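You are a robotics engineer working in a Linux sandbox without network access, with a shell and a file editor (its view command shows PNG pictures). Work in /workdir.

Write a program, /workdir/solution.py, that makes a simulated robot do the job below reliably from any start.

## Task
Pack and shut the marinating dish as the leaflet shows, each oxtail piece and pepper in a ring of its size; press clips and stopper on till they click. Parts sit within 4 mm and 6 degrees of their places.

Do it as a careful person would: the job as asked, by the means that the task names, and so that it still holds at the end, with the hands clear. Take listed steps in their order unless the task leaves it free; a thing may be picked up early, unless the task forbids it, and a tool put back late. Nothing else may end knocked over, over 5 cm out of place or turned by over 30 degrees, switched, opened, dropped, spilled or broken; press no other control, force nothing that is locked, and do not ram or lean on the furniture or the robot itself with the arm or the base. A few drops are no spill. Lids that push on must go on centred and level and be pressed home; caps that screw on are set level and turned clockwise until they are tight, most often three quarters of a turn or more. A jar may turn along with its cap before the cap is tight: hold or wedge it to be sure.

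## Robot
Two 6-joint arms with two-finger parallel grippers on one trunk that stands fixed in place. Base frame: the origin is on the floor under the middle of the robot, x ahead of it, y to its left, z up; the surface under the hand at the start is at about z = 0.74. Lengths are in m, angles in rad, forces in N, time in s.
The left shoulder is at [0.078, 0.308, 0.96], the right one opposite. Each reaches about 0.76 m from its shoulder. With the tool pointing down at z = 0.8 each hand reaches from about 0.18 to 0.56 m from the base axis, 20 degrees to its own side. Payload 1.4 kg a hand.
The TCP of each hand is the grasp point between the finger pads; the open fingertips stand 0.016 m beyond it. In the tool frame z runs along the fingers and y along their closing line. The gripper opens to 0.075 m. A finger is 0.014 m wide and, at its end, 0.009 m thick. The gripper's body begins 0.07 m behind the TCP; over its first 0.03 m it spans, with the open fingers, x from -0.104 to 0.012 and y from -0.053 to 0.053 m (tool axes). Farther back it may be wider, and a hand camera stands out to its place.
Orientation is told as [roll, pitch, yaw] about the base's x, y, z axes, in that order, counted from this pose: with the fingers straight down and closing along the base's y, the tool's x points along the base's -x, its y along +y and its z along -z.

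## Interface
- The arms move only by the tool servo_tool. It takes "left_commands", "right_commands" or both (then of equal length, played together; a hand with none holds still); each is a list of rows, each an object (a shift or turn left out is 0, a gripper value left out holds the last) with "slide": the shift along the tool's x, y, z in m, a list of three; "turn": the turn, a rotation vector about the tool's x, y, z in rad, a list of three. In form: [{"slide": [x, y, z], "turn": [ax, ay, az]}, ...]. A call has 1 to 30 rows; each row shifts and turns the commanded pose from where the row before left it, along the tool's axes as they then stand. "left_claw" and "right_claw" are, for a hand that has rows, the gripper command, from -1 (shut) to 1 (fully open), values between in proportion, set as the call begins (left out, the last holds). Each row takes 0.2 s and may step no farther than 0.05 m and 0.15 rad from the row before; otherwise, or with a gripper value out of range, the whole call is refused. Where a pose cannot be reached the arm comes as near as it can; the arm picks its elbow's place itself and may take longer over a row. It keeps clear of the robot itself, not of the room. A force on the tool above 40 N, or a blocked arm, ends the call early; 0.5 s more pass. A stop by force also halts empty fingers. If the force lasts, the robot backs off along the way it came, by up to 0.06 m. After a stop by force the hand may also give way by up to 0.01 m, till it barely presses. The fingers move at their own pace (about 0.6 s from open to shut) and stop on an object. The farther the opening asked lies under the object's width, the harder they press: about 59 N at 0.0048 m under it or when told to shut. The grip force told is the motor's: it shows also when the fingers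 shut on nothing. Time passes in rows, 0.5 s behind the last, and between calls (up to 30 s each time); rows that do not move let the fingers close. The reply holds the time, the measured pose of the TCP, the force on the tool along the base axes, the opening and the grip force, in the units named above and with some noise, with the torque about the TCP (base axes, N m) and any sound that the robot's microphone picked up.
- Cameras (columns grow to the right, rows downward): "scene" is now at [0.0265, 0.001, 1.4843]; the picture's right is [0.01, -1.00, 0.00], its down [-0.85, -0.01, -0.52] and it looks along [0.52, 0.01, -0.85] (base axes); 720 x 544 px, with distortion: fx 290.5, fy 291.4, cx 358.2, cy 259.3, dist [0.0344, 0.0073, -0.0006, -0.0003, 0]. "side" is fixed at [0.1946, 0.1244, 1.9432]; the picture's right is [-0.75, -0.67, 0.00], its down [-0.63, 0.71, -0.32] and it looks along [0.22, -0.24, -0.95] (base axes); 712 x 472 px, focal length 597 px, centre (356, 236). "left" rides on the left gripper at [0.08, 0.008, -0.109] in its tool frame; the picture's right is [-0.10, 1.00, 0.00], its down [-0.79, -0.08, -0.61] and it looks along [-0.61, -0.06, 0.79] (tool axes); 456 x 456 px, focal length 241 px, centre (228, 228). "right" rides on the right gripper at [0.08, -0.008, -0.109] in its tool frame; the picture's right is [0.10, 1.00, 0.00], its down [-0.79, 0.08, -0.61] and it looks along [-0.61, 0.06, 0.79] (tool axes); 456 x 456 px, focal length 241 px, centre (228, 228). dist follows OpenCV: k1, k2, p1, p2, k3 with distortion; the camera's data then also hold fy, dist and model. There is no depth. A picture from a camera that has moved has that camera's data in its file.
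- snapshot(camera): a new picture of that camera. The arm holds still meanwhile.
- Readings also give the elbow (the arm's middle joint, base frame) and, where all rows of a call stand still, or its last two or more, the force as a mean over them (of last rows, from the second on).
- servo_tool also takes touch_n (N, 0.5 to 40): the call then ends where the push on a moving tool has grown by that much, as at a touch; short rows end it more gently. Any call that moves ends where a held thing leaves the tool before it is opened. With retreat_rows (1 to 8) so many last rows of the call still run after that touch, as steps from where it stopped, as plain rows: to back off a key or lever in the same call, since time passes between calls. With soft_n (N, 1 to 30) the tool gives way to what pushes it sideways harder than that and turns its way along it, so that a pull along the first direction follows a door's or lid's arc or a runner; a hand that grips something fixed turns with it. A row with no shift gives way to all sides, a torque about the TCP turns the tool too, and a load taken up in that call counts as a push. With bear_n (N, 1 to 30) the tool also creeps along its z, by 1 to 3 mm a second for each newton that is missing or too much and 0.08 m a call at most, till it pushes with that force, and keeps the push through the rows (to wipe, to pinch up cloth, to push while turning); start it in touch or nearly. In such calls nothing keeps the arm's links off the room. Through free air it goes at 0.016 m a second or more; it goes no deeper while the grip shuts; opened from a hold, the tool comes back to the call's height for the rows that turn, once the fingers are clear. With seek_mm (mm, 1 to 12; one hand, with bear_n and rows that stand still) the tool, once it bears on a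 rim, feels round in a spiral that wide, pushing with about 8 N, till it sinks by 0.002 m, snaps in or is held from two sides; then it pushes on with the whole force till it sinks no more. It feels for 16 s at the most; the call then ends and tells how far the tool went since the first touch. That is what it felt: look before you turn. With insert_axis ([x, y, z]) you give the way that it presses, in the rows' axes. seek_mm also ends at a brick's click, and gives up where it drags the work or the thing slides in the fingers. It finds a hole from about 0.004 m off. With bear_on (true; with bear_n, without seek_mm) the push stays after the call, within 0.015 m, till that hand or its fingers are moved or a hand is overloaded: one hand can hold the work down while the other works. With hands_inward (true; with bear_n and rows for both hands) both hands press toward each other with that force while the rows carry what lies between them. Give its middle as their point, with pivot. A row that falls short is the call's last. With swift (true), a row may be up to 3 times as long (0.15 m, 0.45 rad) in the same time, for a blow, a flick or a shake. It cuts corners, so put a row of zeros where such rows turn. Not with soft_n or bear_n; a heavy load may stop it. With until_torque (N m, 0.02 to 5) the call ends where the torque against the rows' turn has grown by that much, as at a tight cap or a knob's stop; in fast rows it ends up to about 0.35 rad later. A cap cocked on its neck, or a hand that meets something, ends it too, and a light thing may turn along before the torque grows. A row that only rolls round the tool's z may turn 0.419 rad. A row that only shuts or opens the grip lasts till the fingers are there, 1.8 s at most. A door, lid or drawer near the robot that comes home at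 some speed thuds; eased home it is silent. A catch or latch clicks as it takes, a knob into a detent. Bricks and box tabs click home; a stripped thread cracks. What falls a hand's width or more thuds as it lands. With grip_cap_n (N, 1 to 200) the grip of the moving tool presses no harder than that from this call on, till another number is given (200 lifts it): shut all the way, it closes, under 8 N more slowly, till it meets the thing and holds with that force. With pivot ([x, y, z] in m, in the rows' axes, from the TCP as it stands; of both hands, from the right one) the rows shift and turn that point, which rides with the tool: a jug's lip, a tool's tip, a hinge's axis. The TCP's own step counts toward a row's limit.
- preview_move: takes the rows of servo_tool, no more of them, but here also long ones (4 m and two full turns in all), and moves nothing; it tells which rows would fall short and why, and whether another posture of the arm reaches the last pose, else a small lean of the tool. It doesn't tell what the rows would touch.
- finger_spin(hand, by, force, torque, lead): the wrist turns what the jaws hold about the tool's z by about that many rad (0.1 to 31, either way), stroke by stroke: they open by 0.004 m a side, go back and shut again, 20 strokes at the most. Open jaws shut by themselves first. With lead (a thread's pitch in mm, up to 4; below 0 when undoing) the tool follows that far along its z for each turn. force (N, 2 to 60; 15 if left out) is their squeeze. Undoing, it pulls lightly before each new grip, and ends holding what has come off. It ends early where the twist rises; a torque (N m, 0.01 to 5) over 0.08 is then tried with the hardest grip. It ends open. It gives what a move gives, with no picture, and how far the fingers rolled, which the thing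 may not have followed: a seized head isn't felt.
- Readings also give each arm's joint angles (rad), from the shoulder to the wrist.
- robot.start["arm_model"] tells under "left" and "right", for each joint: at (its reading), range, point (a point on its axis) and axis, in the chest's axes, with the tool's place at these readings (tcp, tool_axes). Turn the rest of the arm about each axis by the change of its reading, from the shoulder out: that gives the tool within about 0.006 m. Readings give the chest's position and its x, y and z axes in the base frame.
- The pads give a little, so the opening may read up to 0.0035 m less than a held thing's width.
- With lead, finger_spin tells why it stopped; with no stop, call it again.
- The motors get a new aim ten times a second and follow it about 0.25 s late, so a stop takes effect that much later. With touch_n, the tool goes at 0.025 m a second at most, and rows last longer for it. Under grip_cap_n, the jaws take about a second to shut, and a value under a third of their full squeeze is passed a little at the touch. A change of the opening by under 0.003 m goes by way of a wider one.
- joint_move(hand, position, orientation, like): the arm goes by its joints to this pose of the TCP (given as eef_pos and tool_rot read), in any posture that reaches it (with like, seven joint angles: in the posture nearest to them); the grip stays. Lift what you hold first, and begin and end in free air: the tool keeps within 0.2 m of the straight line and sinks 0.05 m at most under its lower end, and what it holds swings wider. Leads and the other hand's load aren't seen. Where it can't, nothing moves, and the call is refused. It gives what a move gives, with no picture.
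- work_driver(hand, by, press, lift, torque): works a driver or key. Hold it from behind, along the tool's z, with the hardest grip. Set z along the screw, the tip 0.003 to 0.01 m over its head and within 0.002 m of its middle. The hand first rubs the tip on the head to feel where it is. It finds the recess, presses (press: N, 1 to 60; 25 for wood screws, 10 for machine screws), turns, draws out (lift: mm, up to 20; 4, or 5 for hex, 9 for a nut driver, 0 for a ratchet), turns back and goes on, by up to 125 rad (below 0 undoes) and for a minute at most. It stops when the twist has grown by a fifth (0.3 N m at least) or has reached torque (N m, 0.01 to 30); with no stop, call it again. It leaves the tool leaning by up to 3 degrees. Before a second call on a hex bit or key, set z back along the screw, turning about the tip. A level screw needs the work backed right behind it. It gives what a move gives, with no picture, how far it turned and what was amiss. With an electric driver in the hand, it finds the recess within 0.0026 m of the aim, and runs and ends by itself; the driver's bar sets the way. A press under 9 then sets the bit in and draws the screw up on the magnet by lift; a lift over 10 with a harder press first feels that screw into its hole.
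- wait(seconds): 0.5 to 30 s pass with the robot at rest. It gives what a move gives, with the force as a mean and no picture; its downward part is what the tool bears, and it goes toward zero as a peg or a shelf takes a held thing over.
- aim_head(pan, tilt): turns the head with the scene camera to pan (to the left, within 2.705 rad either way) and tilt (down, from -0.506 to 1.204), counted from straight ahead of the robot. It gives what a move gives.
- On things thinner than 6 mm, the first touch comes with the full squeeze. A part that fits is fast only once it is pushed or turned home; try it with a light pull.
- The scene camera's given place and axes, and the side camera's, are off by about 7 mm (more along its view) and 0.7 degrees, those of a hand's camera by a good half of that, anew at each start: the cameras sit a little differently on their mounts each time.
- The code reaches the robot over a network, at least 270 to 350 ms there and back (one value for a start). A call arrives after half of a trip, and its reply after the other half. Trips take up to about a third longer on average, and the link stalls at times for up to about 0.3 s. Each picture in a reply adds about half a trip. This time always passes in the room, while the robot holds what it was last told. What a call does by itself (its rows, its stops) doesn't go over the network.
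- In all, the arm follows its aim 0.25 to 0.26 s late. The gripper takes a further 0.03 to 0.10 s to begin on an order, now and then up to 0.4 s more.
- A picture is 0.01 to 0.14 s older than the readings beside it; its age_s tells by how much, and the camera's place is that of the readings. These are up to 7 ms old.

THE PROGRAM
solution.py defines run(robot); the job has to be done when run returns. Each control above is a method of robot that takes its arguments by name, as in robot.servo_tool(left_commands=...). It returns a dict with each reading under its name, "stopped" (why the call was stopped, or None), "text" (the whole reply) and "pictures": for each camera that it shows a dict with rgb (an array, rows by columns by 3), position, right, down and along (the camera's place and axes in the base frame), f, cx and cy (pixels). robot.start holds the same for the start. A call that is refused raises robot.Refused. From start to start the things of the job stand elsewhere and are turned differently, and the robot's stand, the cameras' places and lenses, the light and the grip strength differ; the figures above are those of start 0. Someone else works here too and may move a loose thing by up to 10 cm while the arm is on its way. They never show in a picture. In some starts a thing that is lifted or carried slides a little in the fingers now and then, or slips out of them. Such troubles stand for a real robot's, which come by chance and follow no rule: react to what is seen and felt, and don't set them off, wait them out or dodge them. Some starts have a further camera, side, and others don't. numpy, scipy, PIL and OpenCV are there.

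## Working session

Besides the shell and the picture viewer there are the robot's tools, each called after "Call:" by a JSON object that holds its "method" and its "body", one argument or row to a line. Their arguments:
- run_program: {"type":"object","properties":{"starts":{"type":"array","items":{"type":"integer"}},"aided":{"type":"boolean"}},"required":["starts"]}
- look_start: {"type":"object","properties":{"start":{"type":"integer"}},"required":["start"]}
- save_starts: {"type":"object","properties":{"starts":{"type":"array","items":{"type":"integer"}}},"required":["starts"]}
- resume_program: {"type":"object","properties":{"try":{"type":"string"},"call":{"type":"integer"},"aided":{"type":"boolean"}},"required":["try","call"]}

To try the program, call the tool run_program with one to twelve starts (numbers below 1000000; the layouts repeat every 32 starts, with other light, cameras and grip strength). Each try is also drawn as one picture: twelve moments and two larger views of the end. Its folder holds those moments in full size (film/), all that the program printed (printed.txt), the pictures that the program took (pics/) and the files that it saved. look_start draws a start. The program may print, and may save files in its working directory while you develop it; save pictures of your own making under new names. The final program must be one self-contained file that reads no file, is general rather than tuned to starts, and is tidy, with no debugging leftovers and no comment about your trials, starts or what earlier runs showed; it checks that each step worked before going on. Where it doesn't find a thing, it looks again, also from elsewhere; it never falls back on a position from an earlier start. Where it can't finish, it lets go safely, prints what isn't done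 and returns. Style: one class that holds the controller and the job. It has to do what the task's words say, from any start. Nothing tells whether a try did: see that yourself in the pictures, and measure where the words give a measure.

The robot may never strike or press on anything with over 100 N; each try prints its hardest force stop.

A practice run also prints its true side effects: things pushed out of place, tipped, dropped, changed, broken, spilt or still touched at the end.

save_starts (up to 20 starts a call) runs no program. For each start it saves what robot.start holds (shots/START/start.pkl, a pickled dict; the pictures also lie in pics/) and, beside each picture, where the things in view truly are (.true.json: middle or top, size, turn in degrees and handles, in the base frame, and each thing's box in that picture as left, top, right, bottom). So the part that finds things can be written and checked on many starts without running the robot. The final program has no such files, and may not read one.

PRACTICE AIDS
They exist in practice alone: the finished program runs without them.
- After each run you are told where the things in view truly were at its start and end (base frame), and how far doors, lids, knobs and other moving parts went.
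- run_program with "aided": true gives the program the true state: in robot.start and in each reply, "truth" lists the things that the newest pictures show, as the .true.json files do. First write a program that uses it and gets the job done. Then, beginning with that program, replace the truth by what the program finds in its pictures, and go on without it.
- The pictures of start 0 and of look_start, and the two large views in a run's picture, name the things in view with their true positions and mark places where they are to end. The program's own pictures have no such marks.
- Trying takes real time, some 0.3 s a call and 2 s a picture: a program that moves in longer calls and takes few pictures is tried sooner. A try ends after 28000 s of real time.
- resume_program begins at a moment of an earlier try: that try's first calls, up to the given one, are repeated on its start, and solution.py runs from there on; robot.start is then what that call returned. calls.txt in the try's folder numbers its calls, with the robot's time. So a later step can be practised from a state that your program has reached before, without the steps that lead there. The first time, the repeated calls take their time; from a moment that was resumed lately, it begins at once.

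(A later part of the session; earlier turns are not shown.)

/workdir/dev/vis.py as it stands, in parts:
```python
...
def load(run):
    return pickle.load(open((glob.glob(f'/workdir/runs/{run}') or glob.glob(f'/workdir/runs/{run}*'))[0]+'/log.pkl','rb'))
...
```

View /workdir/dev/img/m.png

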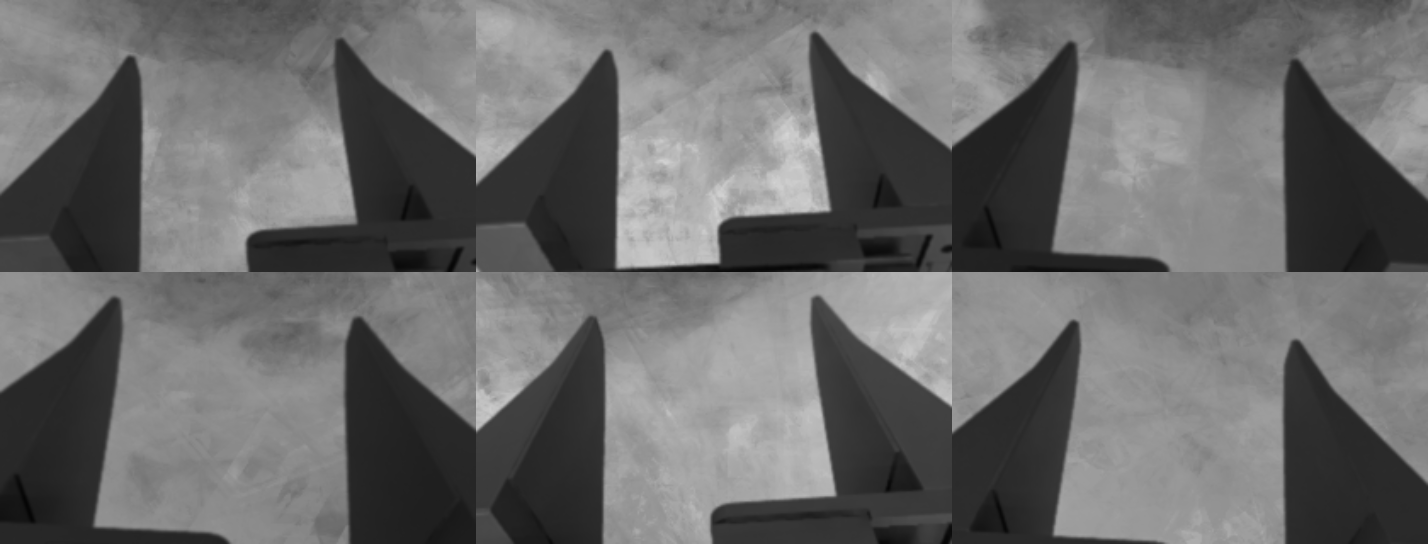

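```bash
cd /workdir; ls; ls dev runs; cat dev/base.py; cat dev/vis.py
```

```text
dev
pics
runs
shots
solution.py
start0
dev:
__pycache__
base.py
cal007.pkl
geo.pkl
geo.py
geo2.pkl
geo2.py
img
kin0.py
mont.py
rackcams.pkl
show.py
t1.py
t2.py
t3.py
t4.py
t5.py
t6.py
t7.py
tab.py
vis.py

runs:
002_start1
005_start0
006_start21
007_start12
007_start4
007_start44
008_start2
009_start6
import numpy as np, pickle, os, math
from scipy.spatial.transform import Rotation as Rot
np.set_printoptions(precision=4,suppress=True,linewidth=170)
DOWN=np.diag([-1.,1,-1])
def rx(a): c,s=math.cos(a),math.sin(a); return np.array([[1,0,0],[0,c,-s],[0,s,c]])
def ry(a): c,s=math.cos(a),math.sin(a); return np.array([[c,0,s],[0,1,0],[-s,0,c]])
def rz(a): c,s=math.cos(a),math.sin(a); return np.array([[c,-s,0],[s,c,0],[0,0,1]])
def Rof(rpy): return rz(rpy[2])@ry(rpy[1])@rx(rpy[0])@DOWN
def rv(R): return Rot.from_matrix(R).as_rotvec()
def Rv(v): return Rot.from_rotvec(v).as_matrix()
SG={'right':1,'left':-1}
def wrap(a): return (a+np.pi)%(2*np.pi)-np.pi
LO=np.array([-2.5,-1.536,0.035,-1.536,-1.536,-2.059]);HI=np.array([2.5,2.059,3.054,1.536,1.536,2.059])
def q6(h,q):
    s=SG[h]; return np.array([s*q[0],q[1],q[3],q[4],s*(q[5]-np.pi/2),s*q[6]])
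def fk(h,a,frames=False):
    p=np.array([0.06,-0.3*SG[h],0.96]);R=rz(a[0]);F=[(p,R[:,2])]
    p=p+R@[0.02,0,0];R=R@ry(a[1]);F.append((p,R[:,1]))
    p=p+R@[0,0,0.264];R=R@ry(a[2]);F.append((p,R[:,1]))
    p=p+R@[-0.06,0,0.245];R=R@ry(a[3]);F.append((p,R[:,1]))
    p=p+R@[0,0,0.074];R=R@rx(a[4]);F.append((p,R[:,0]));R=R@rz(a[5]);F.append((p,R[:,2]))
    p=p+R@[0.044,0,0.1663]
    return (p,R,F) if frames else (p,R)
L1=0.264;L2=math.hypot(0.06,0.245);B2=math.atan2(0.06,0.245)
def ik(h,p,R):
    w=p-R@[0.044,0,0.1663]-[0.06,-0.3*SG[h],0.96]
    a1=math.atan2(w[1],w[0]);M=rz(-a1)@R
    a5=math.asin(max(-1,min(1,-M[1,2])));th=math.atan2(M[0,2],M[2,2])%(2*np.pi);a6=math.atan2(M[1,0],M[1,1])
    r=math.hypot(w[0],w[1])-0.02-0.074*math.sin(th);z=w[2]-0.074*math.cos(th)
    c=(r*r+z*z-L1*L1-L2*L2)/(2*L1*L2)
    if abs(c)>1: return None
    e=math.acos(c);a2=math.atan2(r,z)-math.atan2(L2*math.sin(e),L1+L2*c);a3=e+B2
    return np.array([a1,a2,a3,th-a2-a3,a5,a6])
def ok(h,p,R,m=0.05,e=0.25):
    a=ik(h,p,R)
    return a is not None and np.all(a>LO+m) and np.all(a<HI-m) and a[2]>B2+e
CAMP={'left':np.array([0.08,0.008,-0.109]),'right':np.array([0.08,-0.008,-0.1098])}
class Base:
    def __init__(s,robot):
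        s.r=robot;s.st=dict(robot.start);s.log=[('start',{},s.strip(robot.start))]
        s.cmd={h:s.pose(h) for h in SG}
        s.truth=robot.start.get('truth')
        s.camR={};s.camP={}
        for h in SG:
            if h in robot.start['pictures']:
                pic=robot.start['pictures'][h];p,R=s.pose(h)
                s.camR[h]=R.T@np.c_[pic['right'],pic['down'],pic['along']];s.camP[h]=R.T@(pic['position']-p)
    def strip(s,r): return dict(r)
    def call(s,name,**kw):
        r=getattr(s.r,name)(**kw)
        s.st.update({k:v for k,v in r.items()})
        if r.get('truth'): s.truth=r['truth']
        s.log.append((name,kw,s.strip(r)))
        return r
    def save(s): pickle.dump(s.log,open('log.pkl','wb'))
    def pose(s,h): return np.array(s.st[h+'_eef_pos']),Rof(s.st[h+'_tool_rot'])
    def rows(s,h,pts,step=0.04,turn=0.14):
        p,R=s.cmd[h];rows=[]
        for pt,Rt in pts:
            d=pt-p;v=rv(R.T@Rt);n=int(max(np.linalg.norm(d)/step,np.linalg.norm(v)/turn))+1
            for i in range(n):
                rows.append({'slide':(R.T@d/n).tolist(),'turn':(v/n).tolist()});R=R@Rv(v/n)
            p=pt
        return rows,(p,R)
    def go(s,h,*pts,step=0.04,hold=1,claw=None,**kw):
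        rows,end=s.rows(h,[(np.array(p,float),R) for p,R in pts],step)
        rows+= [{}]*hold
        if claw is not None: kw[h+'_claw']=claw
        while rows:
            r=s.call('servo_tool',**{h+'_commands':rows[:30]},**kw);rows=rows[30:]
            if r['stopped'] or 'out of reach' in r['text']:
                print('STOP',r['stopped'],[l for l in r['text'].split('\n') if 'reach' in l]);s.cmd[h]=s.pose(h);return r
        s.cmd[h]=end
        return r
    def snap(s,h): return s.call('snapshot',camera=h)['pictures'][h]
    def view(s,h,pt,dist,R,px=(228,120)):
        ray=np.array([(px[0]-228)/241.1,(px[1]-228)/241.1,1]);ray/=np.linalg.norm(ray)
        return np.array(pt)-R@s.camR[h]@ray*dist-R@s.camP[h]
    def things(s,n): return [t for t in s.truth if n in t['name']]
from base import *
import cv2,glob
from scipy.optimize import least_squares
def load(run):
    return pickle.load(open((glob.glob(f'/workdir/runs/{run}') or glob.glob(f'/workdir/runs/{run}*'))[0]+'/log.pkl','rb'))
def pic(L,k): return list(L[k][2]['pictures'].values())[0]
def cam(p): return np.array(p['position']),np.c_[p['right'],p['down'],p['along']]
def orth(R): u,_,v=np.linalg.svd(R);return u@v
def proj(c,X,f=241.1):
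    Y=(np.asarray(X)-c[0])@c[1];return Y[...,:2]/Y[...,2:]*f+227.5
def back(c,uv,z,f=241.1):
    uv=np.asarray(uv,float);d=np.concatenate([(uv-227.5)/f,np.ones(uv.shape[:-1]+(1,))],-1)@c[1].T
    return c[0]+d*((z-c[0][2])/d[...,2:])
def holes(rgb):
    f=rgb.astype(np.float32)+4
    t=(f[...,1]+f[...,2])/2-f[...,0]          # tealness
    t=cv2.GaussianBlur(t,(0,0),0.6)
    bg=cv2.morphologyEx(t,cv2.MORPH_CLOSE,cv2.getStructuringElement(cv2.MORPH_ELLIPSE,(19,19)))
    d=(bg-t)/np.maximum(bg,15)
    m=((d>0.38)&(bg>15)).astype(np.uint8)
    n,lab,st,ce=cv2.connectedComponentsWithStats(m);out=[]
    for i in range(1,n):
        x,y,w,h,a=st[i]
        if a<4 or a>260 or max(w,h)>20 or a<0.5*w*h or x==0 or y==0 or x+w>=456: continue
        sl=np.s_[max(y-1,0):y+h+1,max(x-1,0):x+w+1];wt=np.clip((d[sl]-0.15)/0.45,0,1)*cv2.dilate((lab[sl]==i).astype(np.uint8),np.ones((3,3)))
        if d[sl].max()<0.6: continue
        g=np.mgrid[sl[0].start:sl[0].start+wt.shape[0],sl[1].start:sl[1].start+wt.shape[1]]
        out.append(((g[1]*wt).sum()/wt.sum(),(g[0]*wt).sum()/wt.sum(),a))
    return np.array(out)
def rack_holes(g=(0.076,0.038,0.044,0.036,0.013,0.013),z=0.0):
    a,b,m,p,r1,r2=g;P=[]
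    for c,r in [((s*a,t*b),r1) for s in (1,-1) for t in (1,-1)]+[((0,t*m),r2) for t in (1,-1)]:
        P.append(c)
        for k in range(6): P.append((c[0]+r*np.cos(k*np.pi/3),c[1]+r*np.sin(k*np.pi/3)))
    P+=[(p,0),(-p,0)]
    return np.c_[np.array(P),np.full(len(P),z)]
def mv(c,x): return c[0]+x[:3],Rv(x[3:6])@c[1]
def match2d(A,B,yaws=np.radians(np.arange(-8,8.1,1)),maxd=0.04):
    # A model xy, B seen xy -> pairs
    best=(0,None);c=A.mean(0)
    for y in yaws:
        Ar=(A-c)@rz(y)[:2,:2].T+c
        D=(B[:,None]-Ar[None]).reshape(-1,2);D=D[np.linalg.norm(D,axis=1)<maxd]
        if not len(D): continue
        S=np.exp(-((D[:,None]-D[None])**2).sum(-1)/0.003**2).sum(1);i=S.argmax()
        if S[i]>best[0]: best=(S[i],Ar+D[i])
    if best[1] is None: return [],[]
    d=np.linalg.norm(B[:,None]-best[1][None],axis=2);j=d.argmin(1);i=np.where(d.min(1)<0.004)[0]
    return i,j[i]
def solve_cam(p,X,H=None):
    c=cam(p);c=(c[0],orth(c[1]));H=holes(p['rgb']) if H is None else H
    if len(H)<8: return None
    best=([],[],None)
    for a in (0,-1,1):
      for b_ in (0,-1,1):
        x=np.r_[0,0,0,a*0.05,b_*0.05,0]
        i,j=match2d(X[:,:2],back(mv(c,x),H[:,:2],X[0,2])[:,:2],np.radians(np.arange(-6,6.1,2)))
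        if len(i)>len(best[0]): best=(i,j,x)
    i,j,x=best
    if len(i)<6: return None
    for it in range(4):
        x=least_squares(lambda x:np.r_[(proj(mv(c,x),X[j])-H[i,:2]).ravel(),x[3:]*(30 if it==0 else 1)],x,loss='soft_l1',f_scale=0.5).x
        d=np.linalg.norm(H[:,None,:2]-proj(mv(c,x),X)[None],axis=2);j=d.argmin(1);i=np.where(d.min(1)<(5,3,1.5,1.5)[it])[0];j=j[i]
        if len(i)<6: return None
    return mv(c,x),x,i,j,H,np.sqrt(((proj(mv(c,x),X[j])-H[i,:2])**2).mean())
def overlay(rgb,c,lines,sc=4,crop=None,col=(255,255,0)):
    im=cv2.resize(rgb,None,fx=sc,fy=sc,interpolation=cv2.INTER_CUBIC)
    for l in lines:
        uv=(proj(c,l)+0.5)*sc-0.5
        cv2.polylines(im,[np.round(uv*16).astype(np.int32)],False,col,1,cv2.LINE_AA,4)
    if crop: im=im[crop[1]*sc:crop[3]*sc,crop[0]*sc:crop[2]*sc]
    return im
def circ(c,r,z,n=48): t=np.linspace(0,2*np.pi,n+1);return np.c_[c[0]+r*np.cos(t),c[1]+r*np.sin(t),np.full(n+1,z)]
def rect(x0,x1,y0,y1,z): return np.array([[x0,y0,z],[x1,y0,z],[x1,y1,z],[x0,y1,z],[x0,y0,z]])
def save(im,n='m'): cv2.imwrite(f'/workdir/dev/img/{n}.png',np.ascontiguousarray(im[...,::-1]))
def box(x,y,z): return np.array([[a,b,c] for a in x for b in y for c in z],float)
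def lathe(prof,n=32,c=(0,0)):
    t=np.arange(n)*2*np.pi/n
    return np.vstack([np.c_[c[0]+r*np.cos(t),c[1]+r*np.sin(t),np.full(n,z)] for r,z in prof])
def contour(solids,c,step=2.0,block=None,only=None):
    hulls=[];out=[];o=0
    for V in solids:
        Y=(V-c[0])@c[1]
        if Y[:,2].min()<0.02: hulls.append(None);o+=len(V);continue
        uv=proj(c,V);i=cv2.convexHull(uv.astype(np.float32),returnPoints=False)[:,0]
        a,b=i,np.roll(i,-1);d=uv[b]-uv[a];ln=np.linalg.norm(d,axis=1)+1e-9;n=np.c_[d[:,1],-d[:,0]]/ln[:,None]
        hulls.append((uv[a],n));cum=np.r_[0,np.cumsum(ln)];s=np.arange(step/2,cum[-1],max(step,cum[-1]/400));e=np.searchsorted(cum,s)-1;t=(s-cum[e])/ln[e]
        p=uv[a[e]]+d[e]*t[:,None];w=t*Y[a[e],2]/(t*Y[a[e],2]+(1-t)*Y[b[e],2])
        out.append((len(hulls)-1,a[e]+o,b[e]+o,w,p,n[e]));o+=len(V)
    R=[]
    for k,a,b,w,p,n in out:
        if only is not None and k not in only: continue
        keep=(p>3).all(1)&(p<452).all(1)
        for j,h in enumerate(hulls):
            if j!=k and h is not None: keep&=(((p+n*1.5)@h[1].T)-(h[0]*h[1]).sum(1)).max(1)>0
        if block is not None:
            q=np.clip(np.round(p).astype(int),0,455);keep&=~block[q[:,1],q[:,0]]
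        R.append((a[keep],b[keep],w[keep],p[keep],n[keep]))
    return [np.concatenate(v) for v in zip(*R)] if R else None
def edges(F,p,n,reach,minstep):
    t=np.arange(-reach-1,reach+1.01,0.5);q=(p[:,None]+n[:,None]*t[:,None]).astype(np.float32)
    pr=cv2.remap(F,q[...,0],q[...,1],cv2.INTER_LINEAR,borderMode=cv2.BORDER_REPLICATE)
    g=pr[:,:-4]-pr[:,4:];t=t[2:-2];i=(g*np.exp(-0.5*(t/reach)**2)).argmax(1);r=np.arange(len(p))
    for _ in range(2): i=np.clip(i,1,len(t)-2);i=i+np.stack([g[r,i-1],g[r,i],g[r,i+1]]).argmax(0)-1
    okk=(i>0)&(i<len(t)-1);i=np.clip(i,1,len(t)-2);a,b,c=g[r,i-1],g[r,i],g[r,i+1]
    off=np.clip(0.5*(a-c)/np.minimum(a-2*b+c,-1e-6),-1,1)
    return t[i]+0.5*off,okk&(b>minstep),b
def feat(rgb,kind):
    f=cv2.GaussianBlur(rgb.astype(np.float32),(0,0),0.6)+6;R,G,B=f[...,0],f[...,1],f[...,2];S=R+G+B
    if kind=='teal': return ((G+B)/2-R)/S*3
    if kind=='blue': return (B-R)/S*3
    if kind=='glass': return np.minimum((B-R)/S*3,0.1)
    if kind=='red': return (R-2*G+B)/S*3
    if kind=='orange': return (R-1.5*G)/S*3
def fingermask():
    m=np.zeros((456,456),np.uint8)
    cv2.fillPoly(m,[np.array([[0,290],[140,180],[172,180],[160,305],[262,305],[268,190],[305,190],[420,320],[456,456],[0,456]])],1);return m>0
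```

View /workdir/start0/pics/000_scene.png

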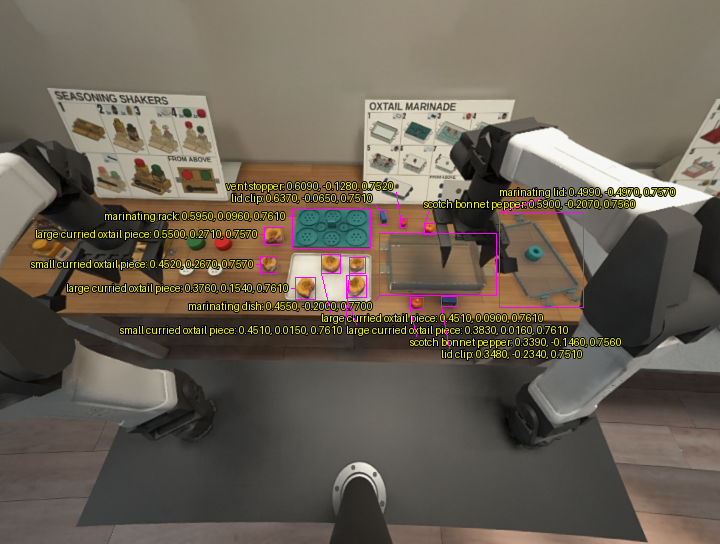

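```bash
cd /workdir; cat dev/tab.py; python dev/tab.py | head -70; ls shots/0 shots/0/pics 2>/dev/null; python -c "
import json
d=json.load(open('shots/0/pics/000_scene.true.json'))
print(json.dumps(d)[:3500])"
```

```text
import json,glob,os,pickle
for s in range(32):
    if not os.path.exists(f'shots/{s}'): continue
    th={}
    for f in glob.glob(f'shots/{s}/pics/*.true.json'):
        for t in json.load(open(f))['things']:
            th[(t['name'],tuple(t['centre']))]=t
    d=pickle.load(open(f'shots/{s}/start.pkl','rb'))
    print('==',s,list(d['pictures']),d['left_eef_pos'],d['right_eef_pos'])
    by={}
    for t in th.values(): by.setdefault(t['name'],[]).append(t)
    for n,l in sorted(by.items()):
        print('  ',n[:14],l[0]['size'],' '.join(f"({t['centre'][0]:.2f},{t['centre'][1]:.2f},z{t['foot_top_z'][0]:.3f},{t['yaw']:.0f}"+(f",T{t['tilt']}" if t['tilt'] else '')+")" for t in l))
== 0 ['scene', 'right', 'left', 'side'] [0.2878, 0.4264, 0.9738] [0.3393, -0.2033, 0.9691]
   large curried  [0.047, 0.056, 0.035] (0.38,0.15,z0.744,-94) (0.45,0.09,z0.744,-4) (0.38,0.02,z0.744,63) (0.55,0.27,z0.740,-155)
   lid clip [0.016, 0.037, 0.023] (0.65,-0.31,z0.740,-35) (0.35,-0.23,z0.740,-4) (0.64,-0.07,z0.740,-76) (0.57,-0.31,z0.740,-75)
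   marinating dis [0.306, 0.164, 0.06] (0.46,-0.20,z0.740,-90)
   marinating lid [0.306, 0.164, 0.034] (0.50,-0.50,z0.740,14)
   marinating rac [0.235, 0.149, 0.042] (0.59,0.10,z0.740,-89)
   scotch bonnet  [0.031, 0.031, 0.032] (0.59,-0.21,z0.740,70) (0.34,-0.15,z0.740,-174)
   small curried  [0.039, 0.043, 0.035] (0.45,0.27,z0.740,131) (0.45,0.01,z0.744,-4)
   vent stopper [0.022, 0.022, 0.025] (0.61,-0.13,z0.740,82)
== 1 ['scene', 'right', 'left', 'side'] [0.3206, 0.0909, 0.9697] [0.3304, -0.2158, 1.0006]
   large curried  [0.047, 0.056, 0.035] (0.39,0.17,z0.744,-70) (0.39,0.10,z0.744,-3) (0.32,0.07,z0.744,4) (0.48,0.29,z0.740,-95)
   lid clip [0.016, 0.037, 0.023] (0.56,-0.08,z0.740,-46) (0.53,-0.24,z0.740,-69) (0.61,-0.20,z0.740,-107) (0.54,-0.32,z0.740,11)
   marinating dis [0.306, 0.164, 0.06] (0.41,-0.20,z0.740,-90)
   marinating lid [0.306, 0.164, 0.034] (0.41,-0.56,z0.740,92)
   marinating rac [0.235, 0.149, 0.042] (0.55,0.10,z0.740,-90)
   scotch bonnet  [0.031, 0.031, 0.032] (0.29,-0.15,z0.740,50) (0.55,-0.16,z0.740,-100)
   small curried  [0.039, 0.043, 0.035] (0.40,0.30,z0.740,13) (0.39,0.02,z0.744,-3)
   vent stopper [0.022, 0.022, 0.025] (0.60,-0.34,z0.740,51)
== 2 ['scene', 'right', 'left', 'side'] [0.3192, 0.0961, 0.9696] [0.3265, -0.2238, 0.9691]
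   large curried  [0.047, 0.056, 0.035] (0.48,0.34,z0.740,-71) (0.34,0.14,z0.744,-7) (0.27,0.07,z0.744,60) (0.39,0.36,z0.740,179)
   lid clip [0.016, 0.037, 0.023] (0.52,-0.36,z0.740,4) (0.24,-0.13,z0.740,-100) (0.44,-0.35,z0.740,141) (0.48,-0.06,z0.740,123)
   marinating dis [0.306, 0.164, 0.06] (0.35,-0.15,z0.740,-90)
   marinating lid [0.306, 0.164, 0.034] (0.39,-0.52,z0.740,-17)
   marinating rac [0.235, 0.149, 0.042] (0.50,0.14,z0.740,-90)
   scotch bonnet  [0.031, 0.031, 0.032] (0.56,-0.18,z0.740,148) (0.56,-0.06,z0.740,12)
   small curried  [0.039, 0.043, 0.035] (0.27,0.15,z0.744,-74) (0.34,0.06,z0.744,-7)
   vent stopper [0.022, 0.022, 0.025] (0.53,-0.11,z0.740,74)
== 3 ['scene', 'right', 'left', 'side'] [0.2812, 0.4373, 0.968] [0.2769, -0.1864, 1.0253]
   large curried  [0.047, 0.056, 0.035] (0.37,0.40,z0.740,-164) (0.49,0.40,z0.740,-21) (0.44,0.19,z0.744,-59) (0.44,0.27,z0.744,80)
   lid clip [0.016, 0.037, 0.023] (0.58,-0.09,z0.740,-165) (0.66,-0.32,z0.740,-61) (0.65,-0.18,z0.740,132) (0.64,-0.24,z0.740,42)
   marinating dis [0.306, 0.164, 0.06] (0.46,-0.10,z0.740,-90)
   marinating lid [0.306, 0.164, 0.034] (0.51,-0.48,z0.740,168)
   marinating rac [0.235, 0.149, 0.042] (0.68,0.30,z0.740,128)
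   scotch bonnet  [0.031, 0.031, 0.032] (0.59,-0.16,z0.740,77) (0.37,-0.31,z0.740,-16)
   small curried  [0.039, 0.043, 0.035] (0.33,-0.01,z0.740,75) (0.47,0.12,z0.744,-1)
   vent stopper [0.022, 0.022, 0.025] (0.58,-0.01,z0.740,-2)
== 4 ['scene', 'right', 'left', 'side'] [0.2743, 0.0048, 0.9697] [0.295, -0.2623, 0.9689]
   large curried  [0.047, 0.056, 0.035] (0.40,0.12,z0.744,-70) (0.40,0.05,z0.744,-3) (0.34,-0.03,z0.744,64) (0.34,0.12,z0.744,131)
   lid clip [0.016, 0.037, 0.023] (0.53,-0.30,z0.740,-70) (0.36,-0.46,z0.740,154) (0.55,-0.24,z0.740,-73) (0.59,-0.37,z0.740,102)
   marinating dis [0.306, 0.164, 0.06] (0.41,-0.24,z0.740,-89)
   marinating lid [0.306, 0.164, 0.034] (0.50,-0.60,z0.740,-96)
   marinating rac [0.235, 0.149, 0.042] (0.55,0.07,z0.740,-93)
   scotch bonnet  [0.031, 0.031, 0.032] (0.53,-0.11,z0.740,160) (0.58,-0.17,z0.740,-15)
   small curried  [0.039, 0.043, 0.035] (0.41,0.21,z0.740,-132) (0.40,-0.03,z0.744,-3)
   vent stopper [0.022, 0.022, 0.025] (0.53,-0.38,z0.740,63)
== 5 ['scene', 'right', 'left', 'side'] [0.2645, 0.0736, 1.0114] [0.3218, -0.2273, 0.969]
   large curried  [0.047, 0.056, 0.035] (0.35,0.28,z0.744,-70) (0.28,0.17,z0.744,-38) (0.38,0.37,z0.740,171) (0.29,0.28,z0.744,131)
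   lid clip [0.016, 0.037, 0.023] (0.23,-0.19,z0.740,42) (0.49,-0.24,z0.740,48) (0.51,-0.16,z0.740,-37) (0.49,-0.01,z0.740,92)
   marinating dis [0.306, 0.164, 0.06] (0.35,-0.10,z0.740,-90)
   marinating lid [0.306, 0.164, 0.034] (0.38,-0.44,z0.740,35)
   marinating rac [0.235, 0.149, 0.042] (0.50,0.20,z0.740,-93)
   scotch bonnet  [0.031, 0.031, 0.032] (0.51,0.04,z0.740,-99) (0.23,-0.04,z0.740,-82)
   small curried  [0.039, 0.043, 0.035] (0.49,-0.08,z0.740,49) (0.35,0.12,z0.744,-3)
   vent stopper [0.022, 0.022, 0.025] (0.57,-0.07,z0.740,-46)
== 6 ['scene', 'right', 'left', 'side'] [0.2723, 0.0336, 0.9699] [0.2908, -0.266, 0.9691]
   large curried  [0.047, 0.056, 0.035] (0.36,0.14,z0.744,27) (0.26,0.19,z0.740,107) (0.29,-0.03,z0.744,64) (0.47,-0.03,z0.740,-128)
   lid clip [0.016, 0.037, 0.023] (0.50,-0.20,z0.740,0) (0.23,-0.16,z0.740,50) (0.56,-0.41,z0.740,-166) (0.25,-0.27,z0.740,3)
   marinating dis [0.306, 0.164, 0.06] (0.35,-0.25,z0.740,-90)
   marinating lid [0.306, 0.164, 0.034] (0.40,-0.62,z0.740,50)
   marinating rac [0.235, 0.149, 0.042] (0.50,0.15,z0.740,92)
   scotch bonnet  [0.031, 0.031, 0.032] (0.56,-0.04,z0.740,34) (0.51,-0.10,z0.740,124)
   small curried  [0.039, 0.043, 0.035] (0.28,0.05,z0.744,-70) (0.35,-0.03,z0.744,-3)
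   vent stopper [0.022, 0.022, 0.025] (0.56,-0.23,z0.740,-165)
== 7 ['scene', 'right', 'left', 'side'] [0.2941, 0.4061, 0.9677] [0.3282, -0.2227, 0.9962]
   large curried  [0.047, 0.056, 0.035] (0.39,0.17,z0.744,-94) (0.45,0.08,z0.744,-7) (0.37,0.01,z0.744,60) (0.44,0.29,z0.740,91)
   lid clip [0.016, 0.037, 0.023] (0.67,-0.21,z0.740,-10) (0.61,-0.13,z0.740,-114) (0.57,-0.39,z0.740,-37) (0.53,-0.07,z0.740,98)
   marinating dis [0.306, 0.164, 0.06] (0.40,-0.23,z0.740,-92)
   marinating lid [0.306, 0.164, 0.034] (0.58,-0.61,z0.740,-80)
   marinating rac [0.235, 0.149, 0.042] (0.60,0.15,z0.740,-83)
   scotch bonnet  [0.031, 0.031, 0.032] (0.63,-0.04,z0.740,-171) (0.54,-0.27,z0.740,-68)
shots/0:
pics
start.pkl

shots/0/pics:
000_left.json
000_left.png
000_left.true.json
000_right.json
000_right.png
000_right.true.json
000_scene.json
000_scene.png
000_scene.true.json
000_side.json
000_side.png
000_side.true.json
{"time_s": 0.0, "things": [{"name": "marinating dish", "centre": [0.455, -0.2, 0.77], "size": [0.306, 0.164, 0.06], "yaw": -90.0, "tilt": 0, "foot_top_z": [0.74, 0.8], "box": [379, 233, 496, 295]}, {"name": "marinating rack", "centre": [0.595, 0.096, 0.761], "size": [0.235, 0.149, 0.042], "yaw": -89.0, "tilt": 0, "foot_top_z": [0.74, 0.782], "box": [292, 209, 370, 248]}, {"name": "large curried oxtail piece", "centre": [0.376, 0.154, 0.761], "size": [0.047, 0.056, 0.035], "yaw": -94.0, "tilt": 0, "foot_top_z": [0.744, 0.779], "box": [295, 277, 315, 299]}, {"name": "large curried oxtail piece", "centre": [0.451, 0.09, 0.761], "size": [0.047, 0.056, 0.035], "yaw": -4.0, "tilt": 0, "foot_top_z": [0.744, 0.779], "box": [321, 254, 340, 273]}, {"name": "large curried oxtail piece", "centre": [0.383, 0.016, 0.761], "size": [0.047, 0.056, 0.035], "yaw": 63.0, "tilt": 0, "foot_top_z":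 [0.744, 0.779], "box": [346, 275, 366, 297]}, {"name": "large curried oxtail piece", "centre": [0.55, 0.271, 0.757], "size": [0.047, 0.056, 0.035], "yaw": -155.0, "tilt": 0, "foot_top_z": [0.74, 0.775], "box": [264, 227, 283, 244]}, {"name": "small curried oxtail piece", "centre": [0.452, 0.267, 0.757], "size": [0.039, 0.043, 0.035], "yaw": 131.0, "tilt": 0, "foot_top_z": [0.74, 0.775], "box": [260, 256, 277, 273]}, {"name": "small curried oxtail piece", "centre": [0.451, 0.015, 0.761], "size": [0.039, 0.043, 0.035], "yaw": -4.0, "tilt": 0, "foot_top_z": [0.744, 0.779], "box": [349, 257, 365, 273]}, {"name": "scotch bonnet pepper", "centre": [0.59, -0.207, 0.756], "size": [0.031, 0.031, 0.032], "yaw": 70.0, "tilt": 0, "foot_top_z": [0.74, 0.772], "box": [424, 223, 435, 234]}, {"name": "scotch bonnet pepper", "centre": [0.339, -0.146, 0.756], "size": [0.031, 0.031, 0.032], "yaw": -174.0, "tilt": 0, "foot_top_z": [0.74, 0.772], "box": [410, 297, 423, 309]}, {"name": "marinating lid", "centre": [0.499, -0.497, 0.757], "size": [0.306, 0.164, 0.034], "yaw": 14.0, "tilt": 0, "foot_top_z": [0.74, 0.774], "box": [499, 212, 583, 307]}, {"name": "lid clip", "centre": [0.65, -0.311, 0.751], "size": [0.016, 0.037, 0.023], "yaw": -35.0, "tilt": 0, "foot_top_z": [0.74, 0.763]}, {"name": "lid clip", "centre": [0.348, -0.234, 0.751], "size": [0.016, 0.037, 0.023], "yaw": -4.0, "tilt": 0, "foot_top_z": [0.74, 0.763], "box": [441, 296, 457, 306]}, {"name": "lid clip", "centre": [0.637, -0.065, 0.751], "size": [0.016, 0.037, 0.023], "yaw": -76.0, "tilt": 0, "foot_top_z": [0.74, 0.763], "box": [379, 210, 387, 224]}, {"name": "lid clip", "centre": [0.575, -0.306, 0.751], "size": [0.016, 0.037, 0.023], "yaw": -75.0, "tilt": 0, "foot_top_z": [0.74, 0.763]}, {"name": "vent stopper", "centre":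 [0.609, -0.128, 0.752], "size": [0.022, 0.022, 0.025], "yaw": 82.0, "tilt": 0, "foot_top_z": [0.74, 0.765], "box": [400, 218, 407, 227]}]}Traceback (most recent call last):
  File "/workdir/dev/tab.py", line 13, in <module>
    print('  ',n[:14],l[0]['size'],' '.join(f"({t['centre'][0]:.2f},{t['centre'][1]:.2f},z{t['foot_top_z'][0]:.3f},{t['yaw']:.0f}"+(f",T{t['tilt']}" if t['tilt'] else '')+")" for t in l))
    ~~~~~^^^^^^^^^^^^^^^^^^^^^^^^^^^^^^^^^^^^^^^^^^^^^^^^^^^^^^^^^^^^^^^^^^^^^^^^^^^^^^^^^^^^^^^^^^^^^^^^^^^^^^^^^^^^^^^^^^^^^^^^^^^^^^^^^^^^^^^^^^^^^^^^^^^^^^^^^^^^^^^^^^^^^^^^^^^^^^^^^^
BrokenPipeError: [Errno 32] Broken pipe
```

```bash
cd /workdir; cat solution.py; cat dev/show.py; cat dev/t7.py; cat dev/geo2.py
```

```text
import sys; sys.path.insert(0,'/workdir/dev')
from base import *
def run(robot):
    b=Base(robot); T=list(b.truth); rng=np.random.default_rng(2)
    def th(n): return [t for t in T if n in t['name']]
    b.go('left',((0.2,0.5,0.97),DOWN)); b.go('right',((0.2,-0.5,0.97),DOWN)); b.snap('scene')
    h='right'
    for c in (1,0,1):
        b.go(h,b.cmd[h],claw=c,hold=4);b.snap(h)
    def tour(c,N,spread,d0,d1,zmin,name,tilt=-0.7):
        n=0;tries=0;c=np.array(c)
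        while n<N and tries<6000:
            tries+=1
            az=math.atan2(c[1]+0.3*SG[h],c[0]-0.06)
            R=rz(az)@rx(rng.uniform(-0.3,0.3))@ry(rng.uniform(tilt,0.4))@rz(rng.uniform(-1.8,1.8))@DOWN
            p=b.view(h,c+np.r_[rng.uniform(-spread,spread,2),0],rng.uniform(d0,d1),R,(rng.uniform(170,290),rng.uniform(70,150)))
            if p[2]<zmin or (p+R@CAMP[h])[2]<zmin+0.03 or (p+R@[-0.104,0,-0.055])[2]<zmin or p[0]>0.52 or np.hypot(p[0]-0.06,p[1]+0.3)<0.2 or not ok(h,p,R,0.1,0.35): continue
            p0,R0=b.cmd[h];v=rv(R0.T@R)
            if np.linalg.norm(v)>1.5+tries/3000: continue
            if not all(ok(h,p0+(p-p0)*t,R0@Rv(v*t),0.03,0.1) for t in np.linspace(0.1,1,10)): continue
            mid=[(np.r_[p0[:2],max(p0[2],0.85)],R0),(np.r_[p[:2],max(p[2],0.85)],R)] if min(p[2],p0[2])<0.835 else []
            b.go(h,*mid,(p,R),hold=2);b.snap(h);n+=1;tries=0;b.log[-1][1]['what']=name
    tour(th('marinating lid')[0]['centre'],20,0.1,0.17,0.3,0.81,'lid')
    for t in th('clip'): tour(t['centre'],4,0,0.16,0.22,0.80,'clip',-0.8)
    tour(th('stopper')[0]['centre'],6,0,0.16,0.22,0.80,'stopper',-0.8)
    for t in th('pepper'): tour(t['centre'],4,0,0.16,0.22,0.81,'pepper',-0.8)
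    tour(th('dish')[0]['centre'],20,0.08,0.18,0.32,0.84,'dish')
    tour(th('rack')[0]['centre'],10,0.02,0.18,0.28,0.83,'rack')
    for t in th('oxtail'):
        if t['centre'][1]<0.1: tour(t['centre'],8,0,0.17,0.22,0.82,t['name'])
    b.save()
import sys,pickle,glob,numpy as np
from PIL import Image, ImageDraw
# show.py run cols scale crop(l,t,r,b|-) idx...
run=(glob.glob(f'/workdir/runs/{sys.argv[1]}') or glob.glob(f'/workdir/runs/{sys.argv[1]}*'))[0]; L=pickle.load(open(run+'/log.pkl','rb'))
cols=int(sys.argv[2]);sc=float(sys.argv[3]);crop=None if sys.argv[4]=='-' else tuple(int(v) for v in sys.argv[4].split(','))
ims=[]
for a in sys.argv[5:]:
    k=int(a);pic=list(L[k][2]['pictures'].values())[0]
    im=Image.fromarray(pic['rgb'])
    if crop: im=im.crop(crop)
    im=im.resize((int(im.width*sc),int(im.height*sc)),Image.BICUBIC)
    d=ImageDraw.Draw(im);d.rectangle((0,0,24,12),fill='black');d.text((2,0),a,fill='yellow');ims.append(im)
w=max(i.width for i in ims);h=max(i.height for i in ims);rows=(len(ims)+cols-1)//cols
M=Image.new('RGB',(w*cols,h*rows))
for k,i in enumerate(ims): M.paste(i,((k%cols)*w,(k//cols)*h))
M.save('/workdir/dev/img/m.png')
from vis import *
def tips(rgbs):
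    f=np.stack([cv2.GaussianBlur(r.astype(np.float32),(0,0),0.7) for r in rgbs])
    m=np.median(f.max(-1),0)
    dark=np.median(m[330:400,150:300]);bright=np.median(m[120:190,100:350])
    mask=(m<(dark+bright)/2).astype(np.uint8);n,lab=cv2.connectedComponents(mask);mask=lab==np.bincount(lab[330:400,150:300].ravel()).argmax()
    out=[]
    for sl in (np.s_[100:222],np.s_[234:356]):
        ys,xs=np.nonzero(mask[150:300,sl]);top=ys.min();k=ys<=top+3
        out.append((xs[k].mean()+sl.start,top+150))
    return np.array(out),m
ims=[]
for run,h,mount in (('007_start12','left',None),('007_start44','left',[4,0.5,-11]),('007_start12','right',None),('007_start44','right',[-11,0.5,4.5]),('007_start4','left',[-4.5,3,-2]),('009','right',[3.4,-0.3,-0.9])):
    L=load(run);P=[pic(L,k) for k,(n,kw,r) in enumerate(L) if n=='snapshot' and kw['camera']==h][3:]
    uv,m=tips([p['rgb'] for p in P[:30]])
    s=L[0][2];R=Rof(s[h+'_tool_rot']);c=cam(s['pictures'][h]);mp=R.T@(c[0]-s[h+'_eef_pos']);mR=R.T@c[1]
    rays=np.c_[(uv-227.5)/241.1,[1,1]]@mR.T;rays/=rays[:,2:]
    d=0.078/abs(rays[1,1]-rays[0,1]);print(run,h,uv.round(1).tolist(),'cam->tip',(rays.mean(0)*d*1000).round(1),'nominal',(mp*1000).round(1), 'tip in tool',None if mount is None else ((rays.mean(0)*d+mp)*1000+mount).round(1),'skew',((rays[1]-rays[0])*d*1000).round(1))
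    ims.append(cv2.resize(m[170:330,90:370],None,fx=1.7,fy=1.7))
save(np.dstack([np.vstack([np.hstack(ims[:3]),np.hstack(ims[3:])])]*3).astype(np.uint8))
A=[]
for s in range(32):
    d=pickle.load(open(f'../shots/{s}/start.pkl','rb'))
    for h in ('left','right'):
        try: uv,m=tips([d['pictures'][h]['rgb']])
        except Exception: continue
        R=Rof(d[h+'_tool_rot']);c=cam(d['pictures'][h]);mp=R.T@(c[0]-d[h+'_eef_pos']);mR=R.T@c[1]
        rays=np.c_[(uv-227.5)/241.1,[1,1]]@mR.T;rays/=rays[:,2:];dd=0.078/abs(rays[1,1]-rays[0,1])
        if abs((rays[1]-rays[0])[0]*dd)<0.004 and 0.1<dd<0.15:A.append((rays.mean(0)*dd+mp)*1000)
A=np.array(A);print(len(A),np.median(A,0),A.mean(0),A.std(0),A.min(0),A.max(0))
import geo
from geo import *
x,A=pickle.load(open('geo.pkl','rb'))
for G in A: G['model']=dict(lid=lid,dish=dish,clip=clip,stopper=stopper,pepper=pepper)[G['name']]
for d in HOLES: d['X'][:,2]=0.7488
x[14]+=0.0028
for G in A:
    idx={'lid':[5,6,8,9],'dish':[2,6],'clip':[4],'stopper':[1,2],'pepper':[5]}[G['name']]
    G['g'][idx]+=0.0028
    if G['name']=='clip': G['g']=np.array([16,37,3,7,23,15])/1000;G['g0']=G['g'].copy();G['sig']=0.0005
GL=A[0]
def plate(g):
    a,b,z0,z1,ul,v,w=g
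    return [box((-a,a),(-b,b),(z0,z1))]+[box((s*(a-0.002),s*ul),(q*v-w/2,q*v+w/2),(z0,z1)) for s in (1,-1) for q in (1,-1)]
def gask(g):
    a,b,w,z0,z1,la,lb=g
    return [box((s*a,s*(a-w)),(-lb,lb),(z0,z1)) for s in (1,-1)]+[box((-la,la),(s*b,s*(b-w)),(z0,z1)) for s in (1,-1)]
P=(*GL['pose'][:2],np.degrees(GL['pose'][2]))
A+=[grp('plate',plate,[125,82,7,12,153,38,27],P,ks('lid'),'glass',0.03,pin=5),grp('gasket',gask,[119,76,3,0,7,112,69],P,ks('lid'),'teal',0.04,pin=5)]
x=fit(A,x,[4,3,2,2])
pickle.dump((x,[{k:v for k,v in G.items() if k!='model'} for G in A]),open('geo2.pkl','wb'))
ims=[]
for G in A[2:7]:
  for k in G['views'][:4]:
    c=pred(x,V[k]);u=proj(c,np.r_[G['pose'][:2],0.752]).astype(int);u=np.clip(u,40,415)
    ims.append(overlay(V[k]['rgb'],c,hull_lines(place(G['model'](G['g']),G['pose']),c),4,(u[0]-36,u[1]-36,u[0]+36,u[1]+36)))
save(np.vstack([np.hstack(ims[i:i+5]) for i in range(0,20,5)]))
```

```bash
cd /workdir/dev; python show.py 009 4 0.9 - 11 21 53 85 97 113 153 173 205 125 161 31
```

```text
(no output)
```

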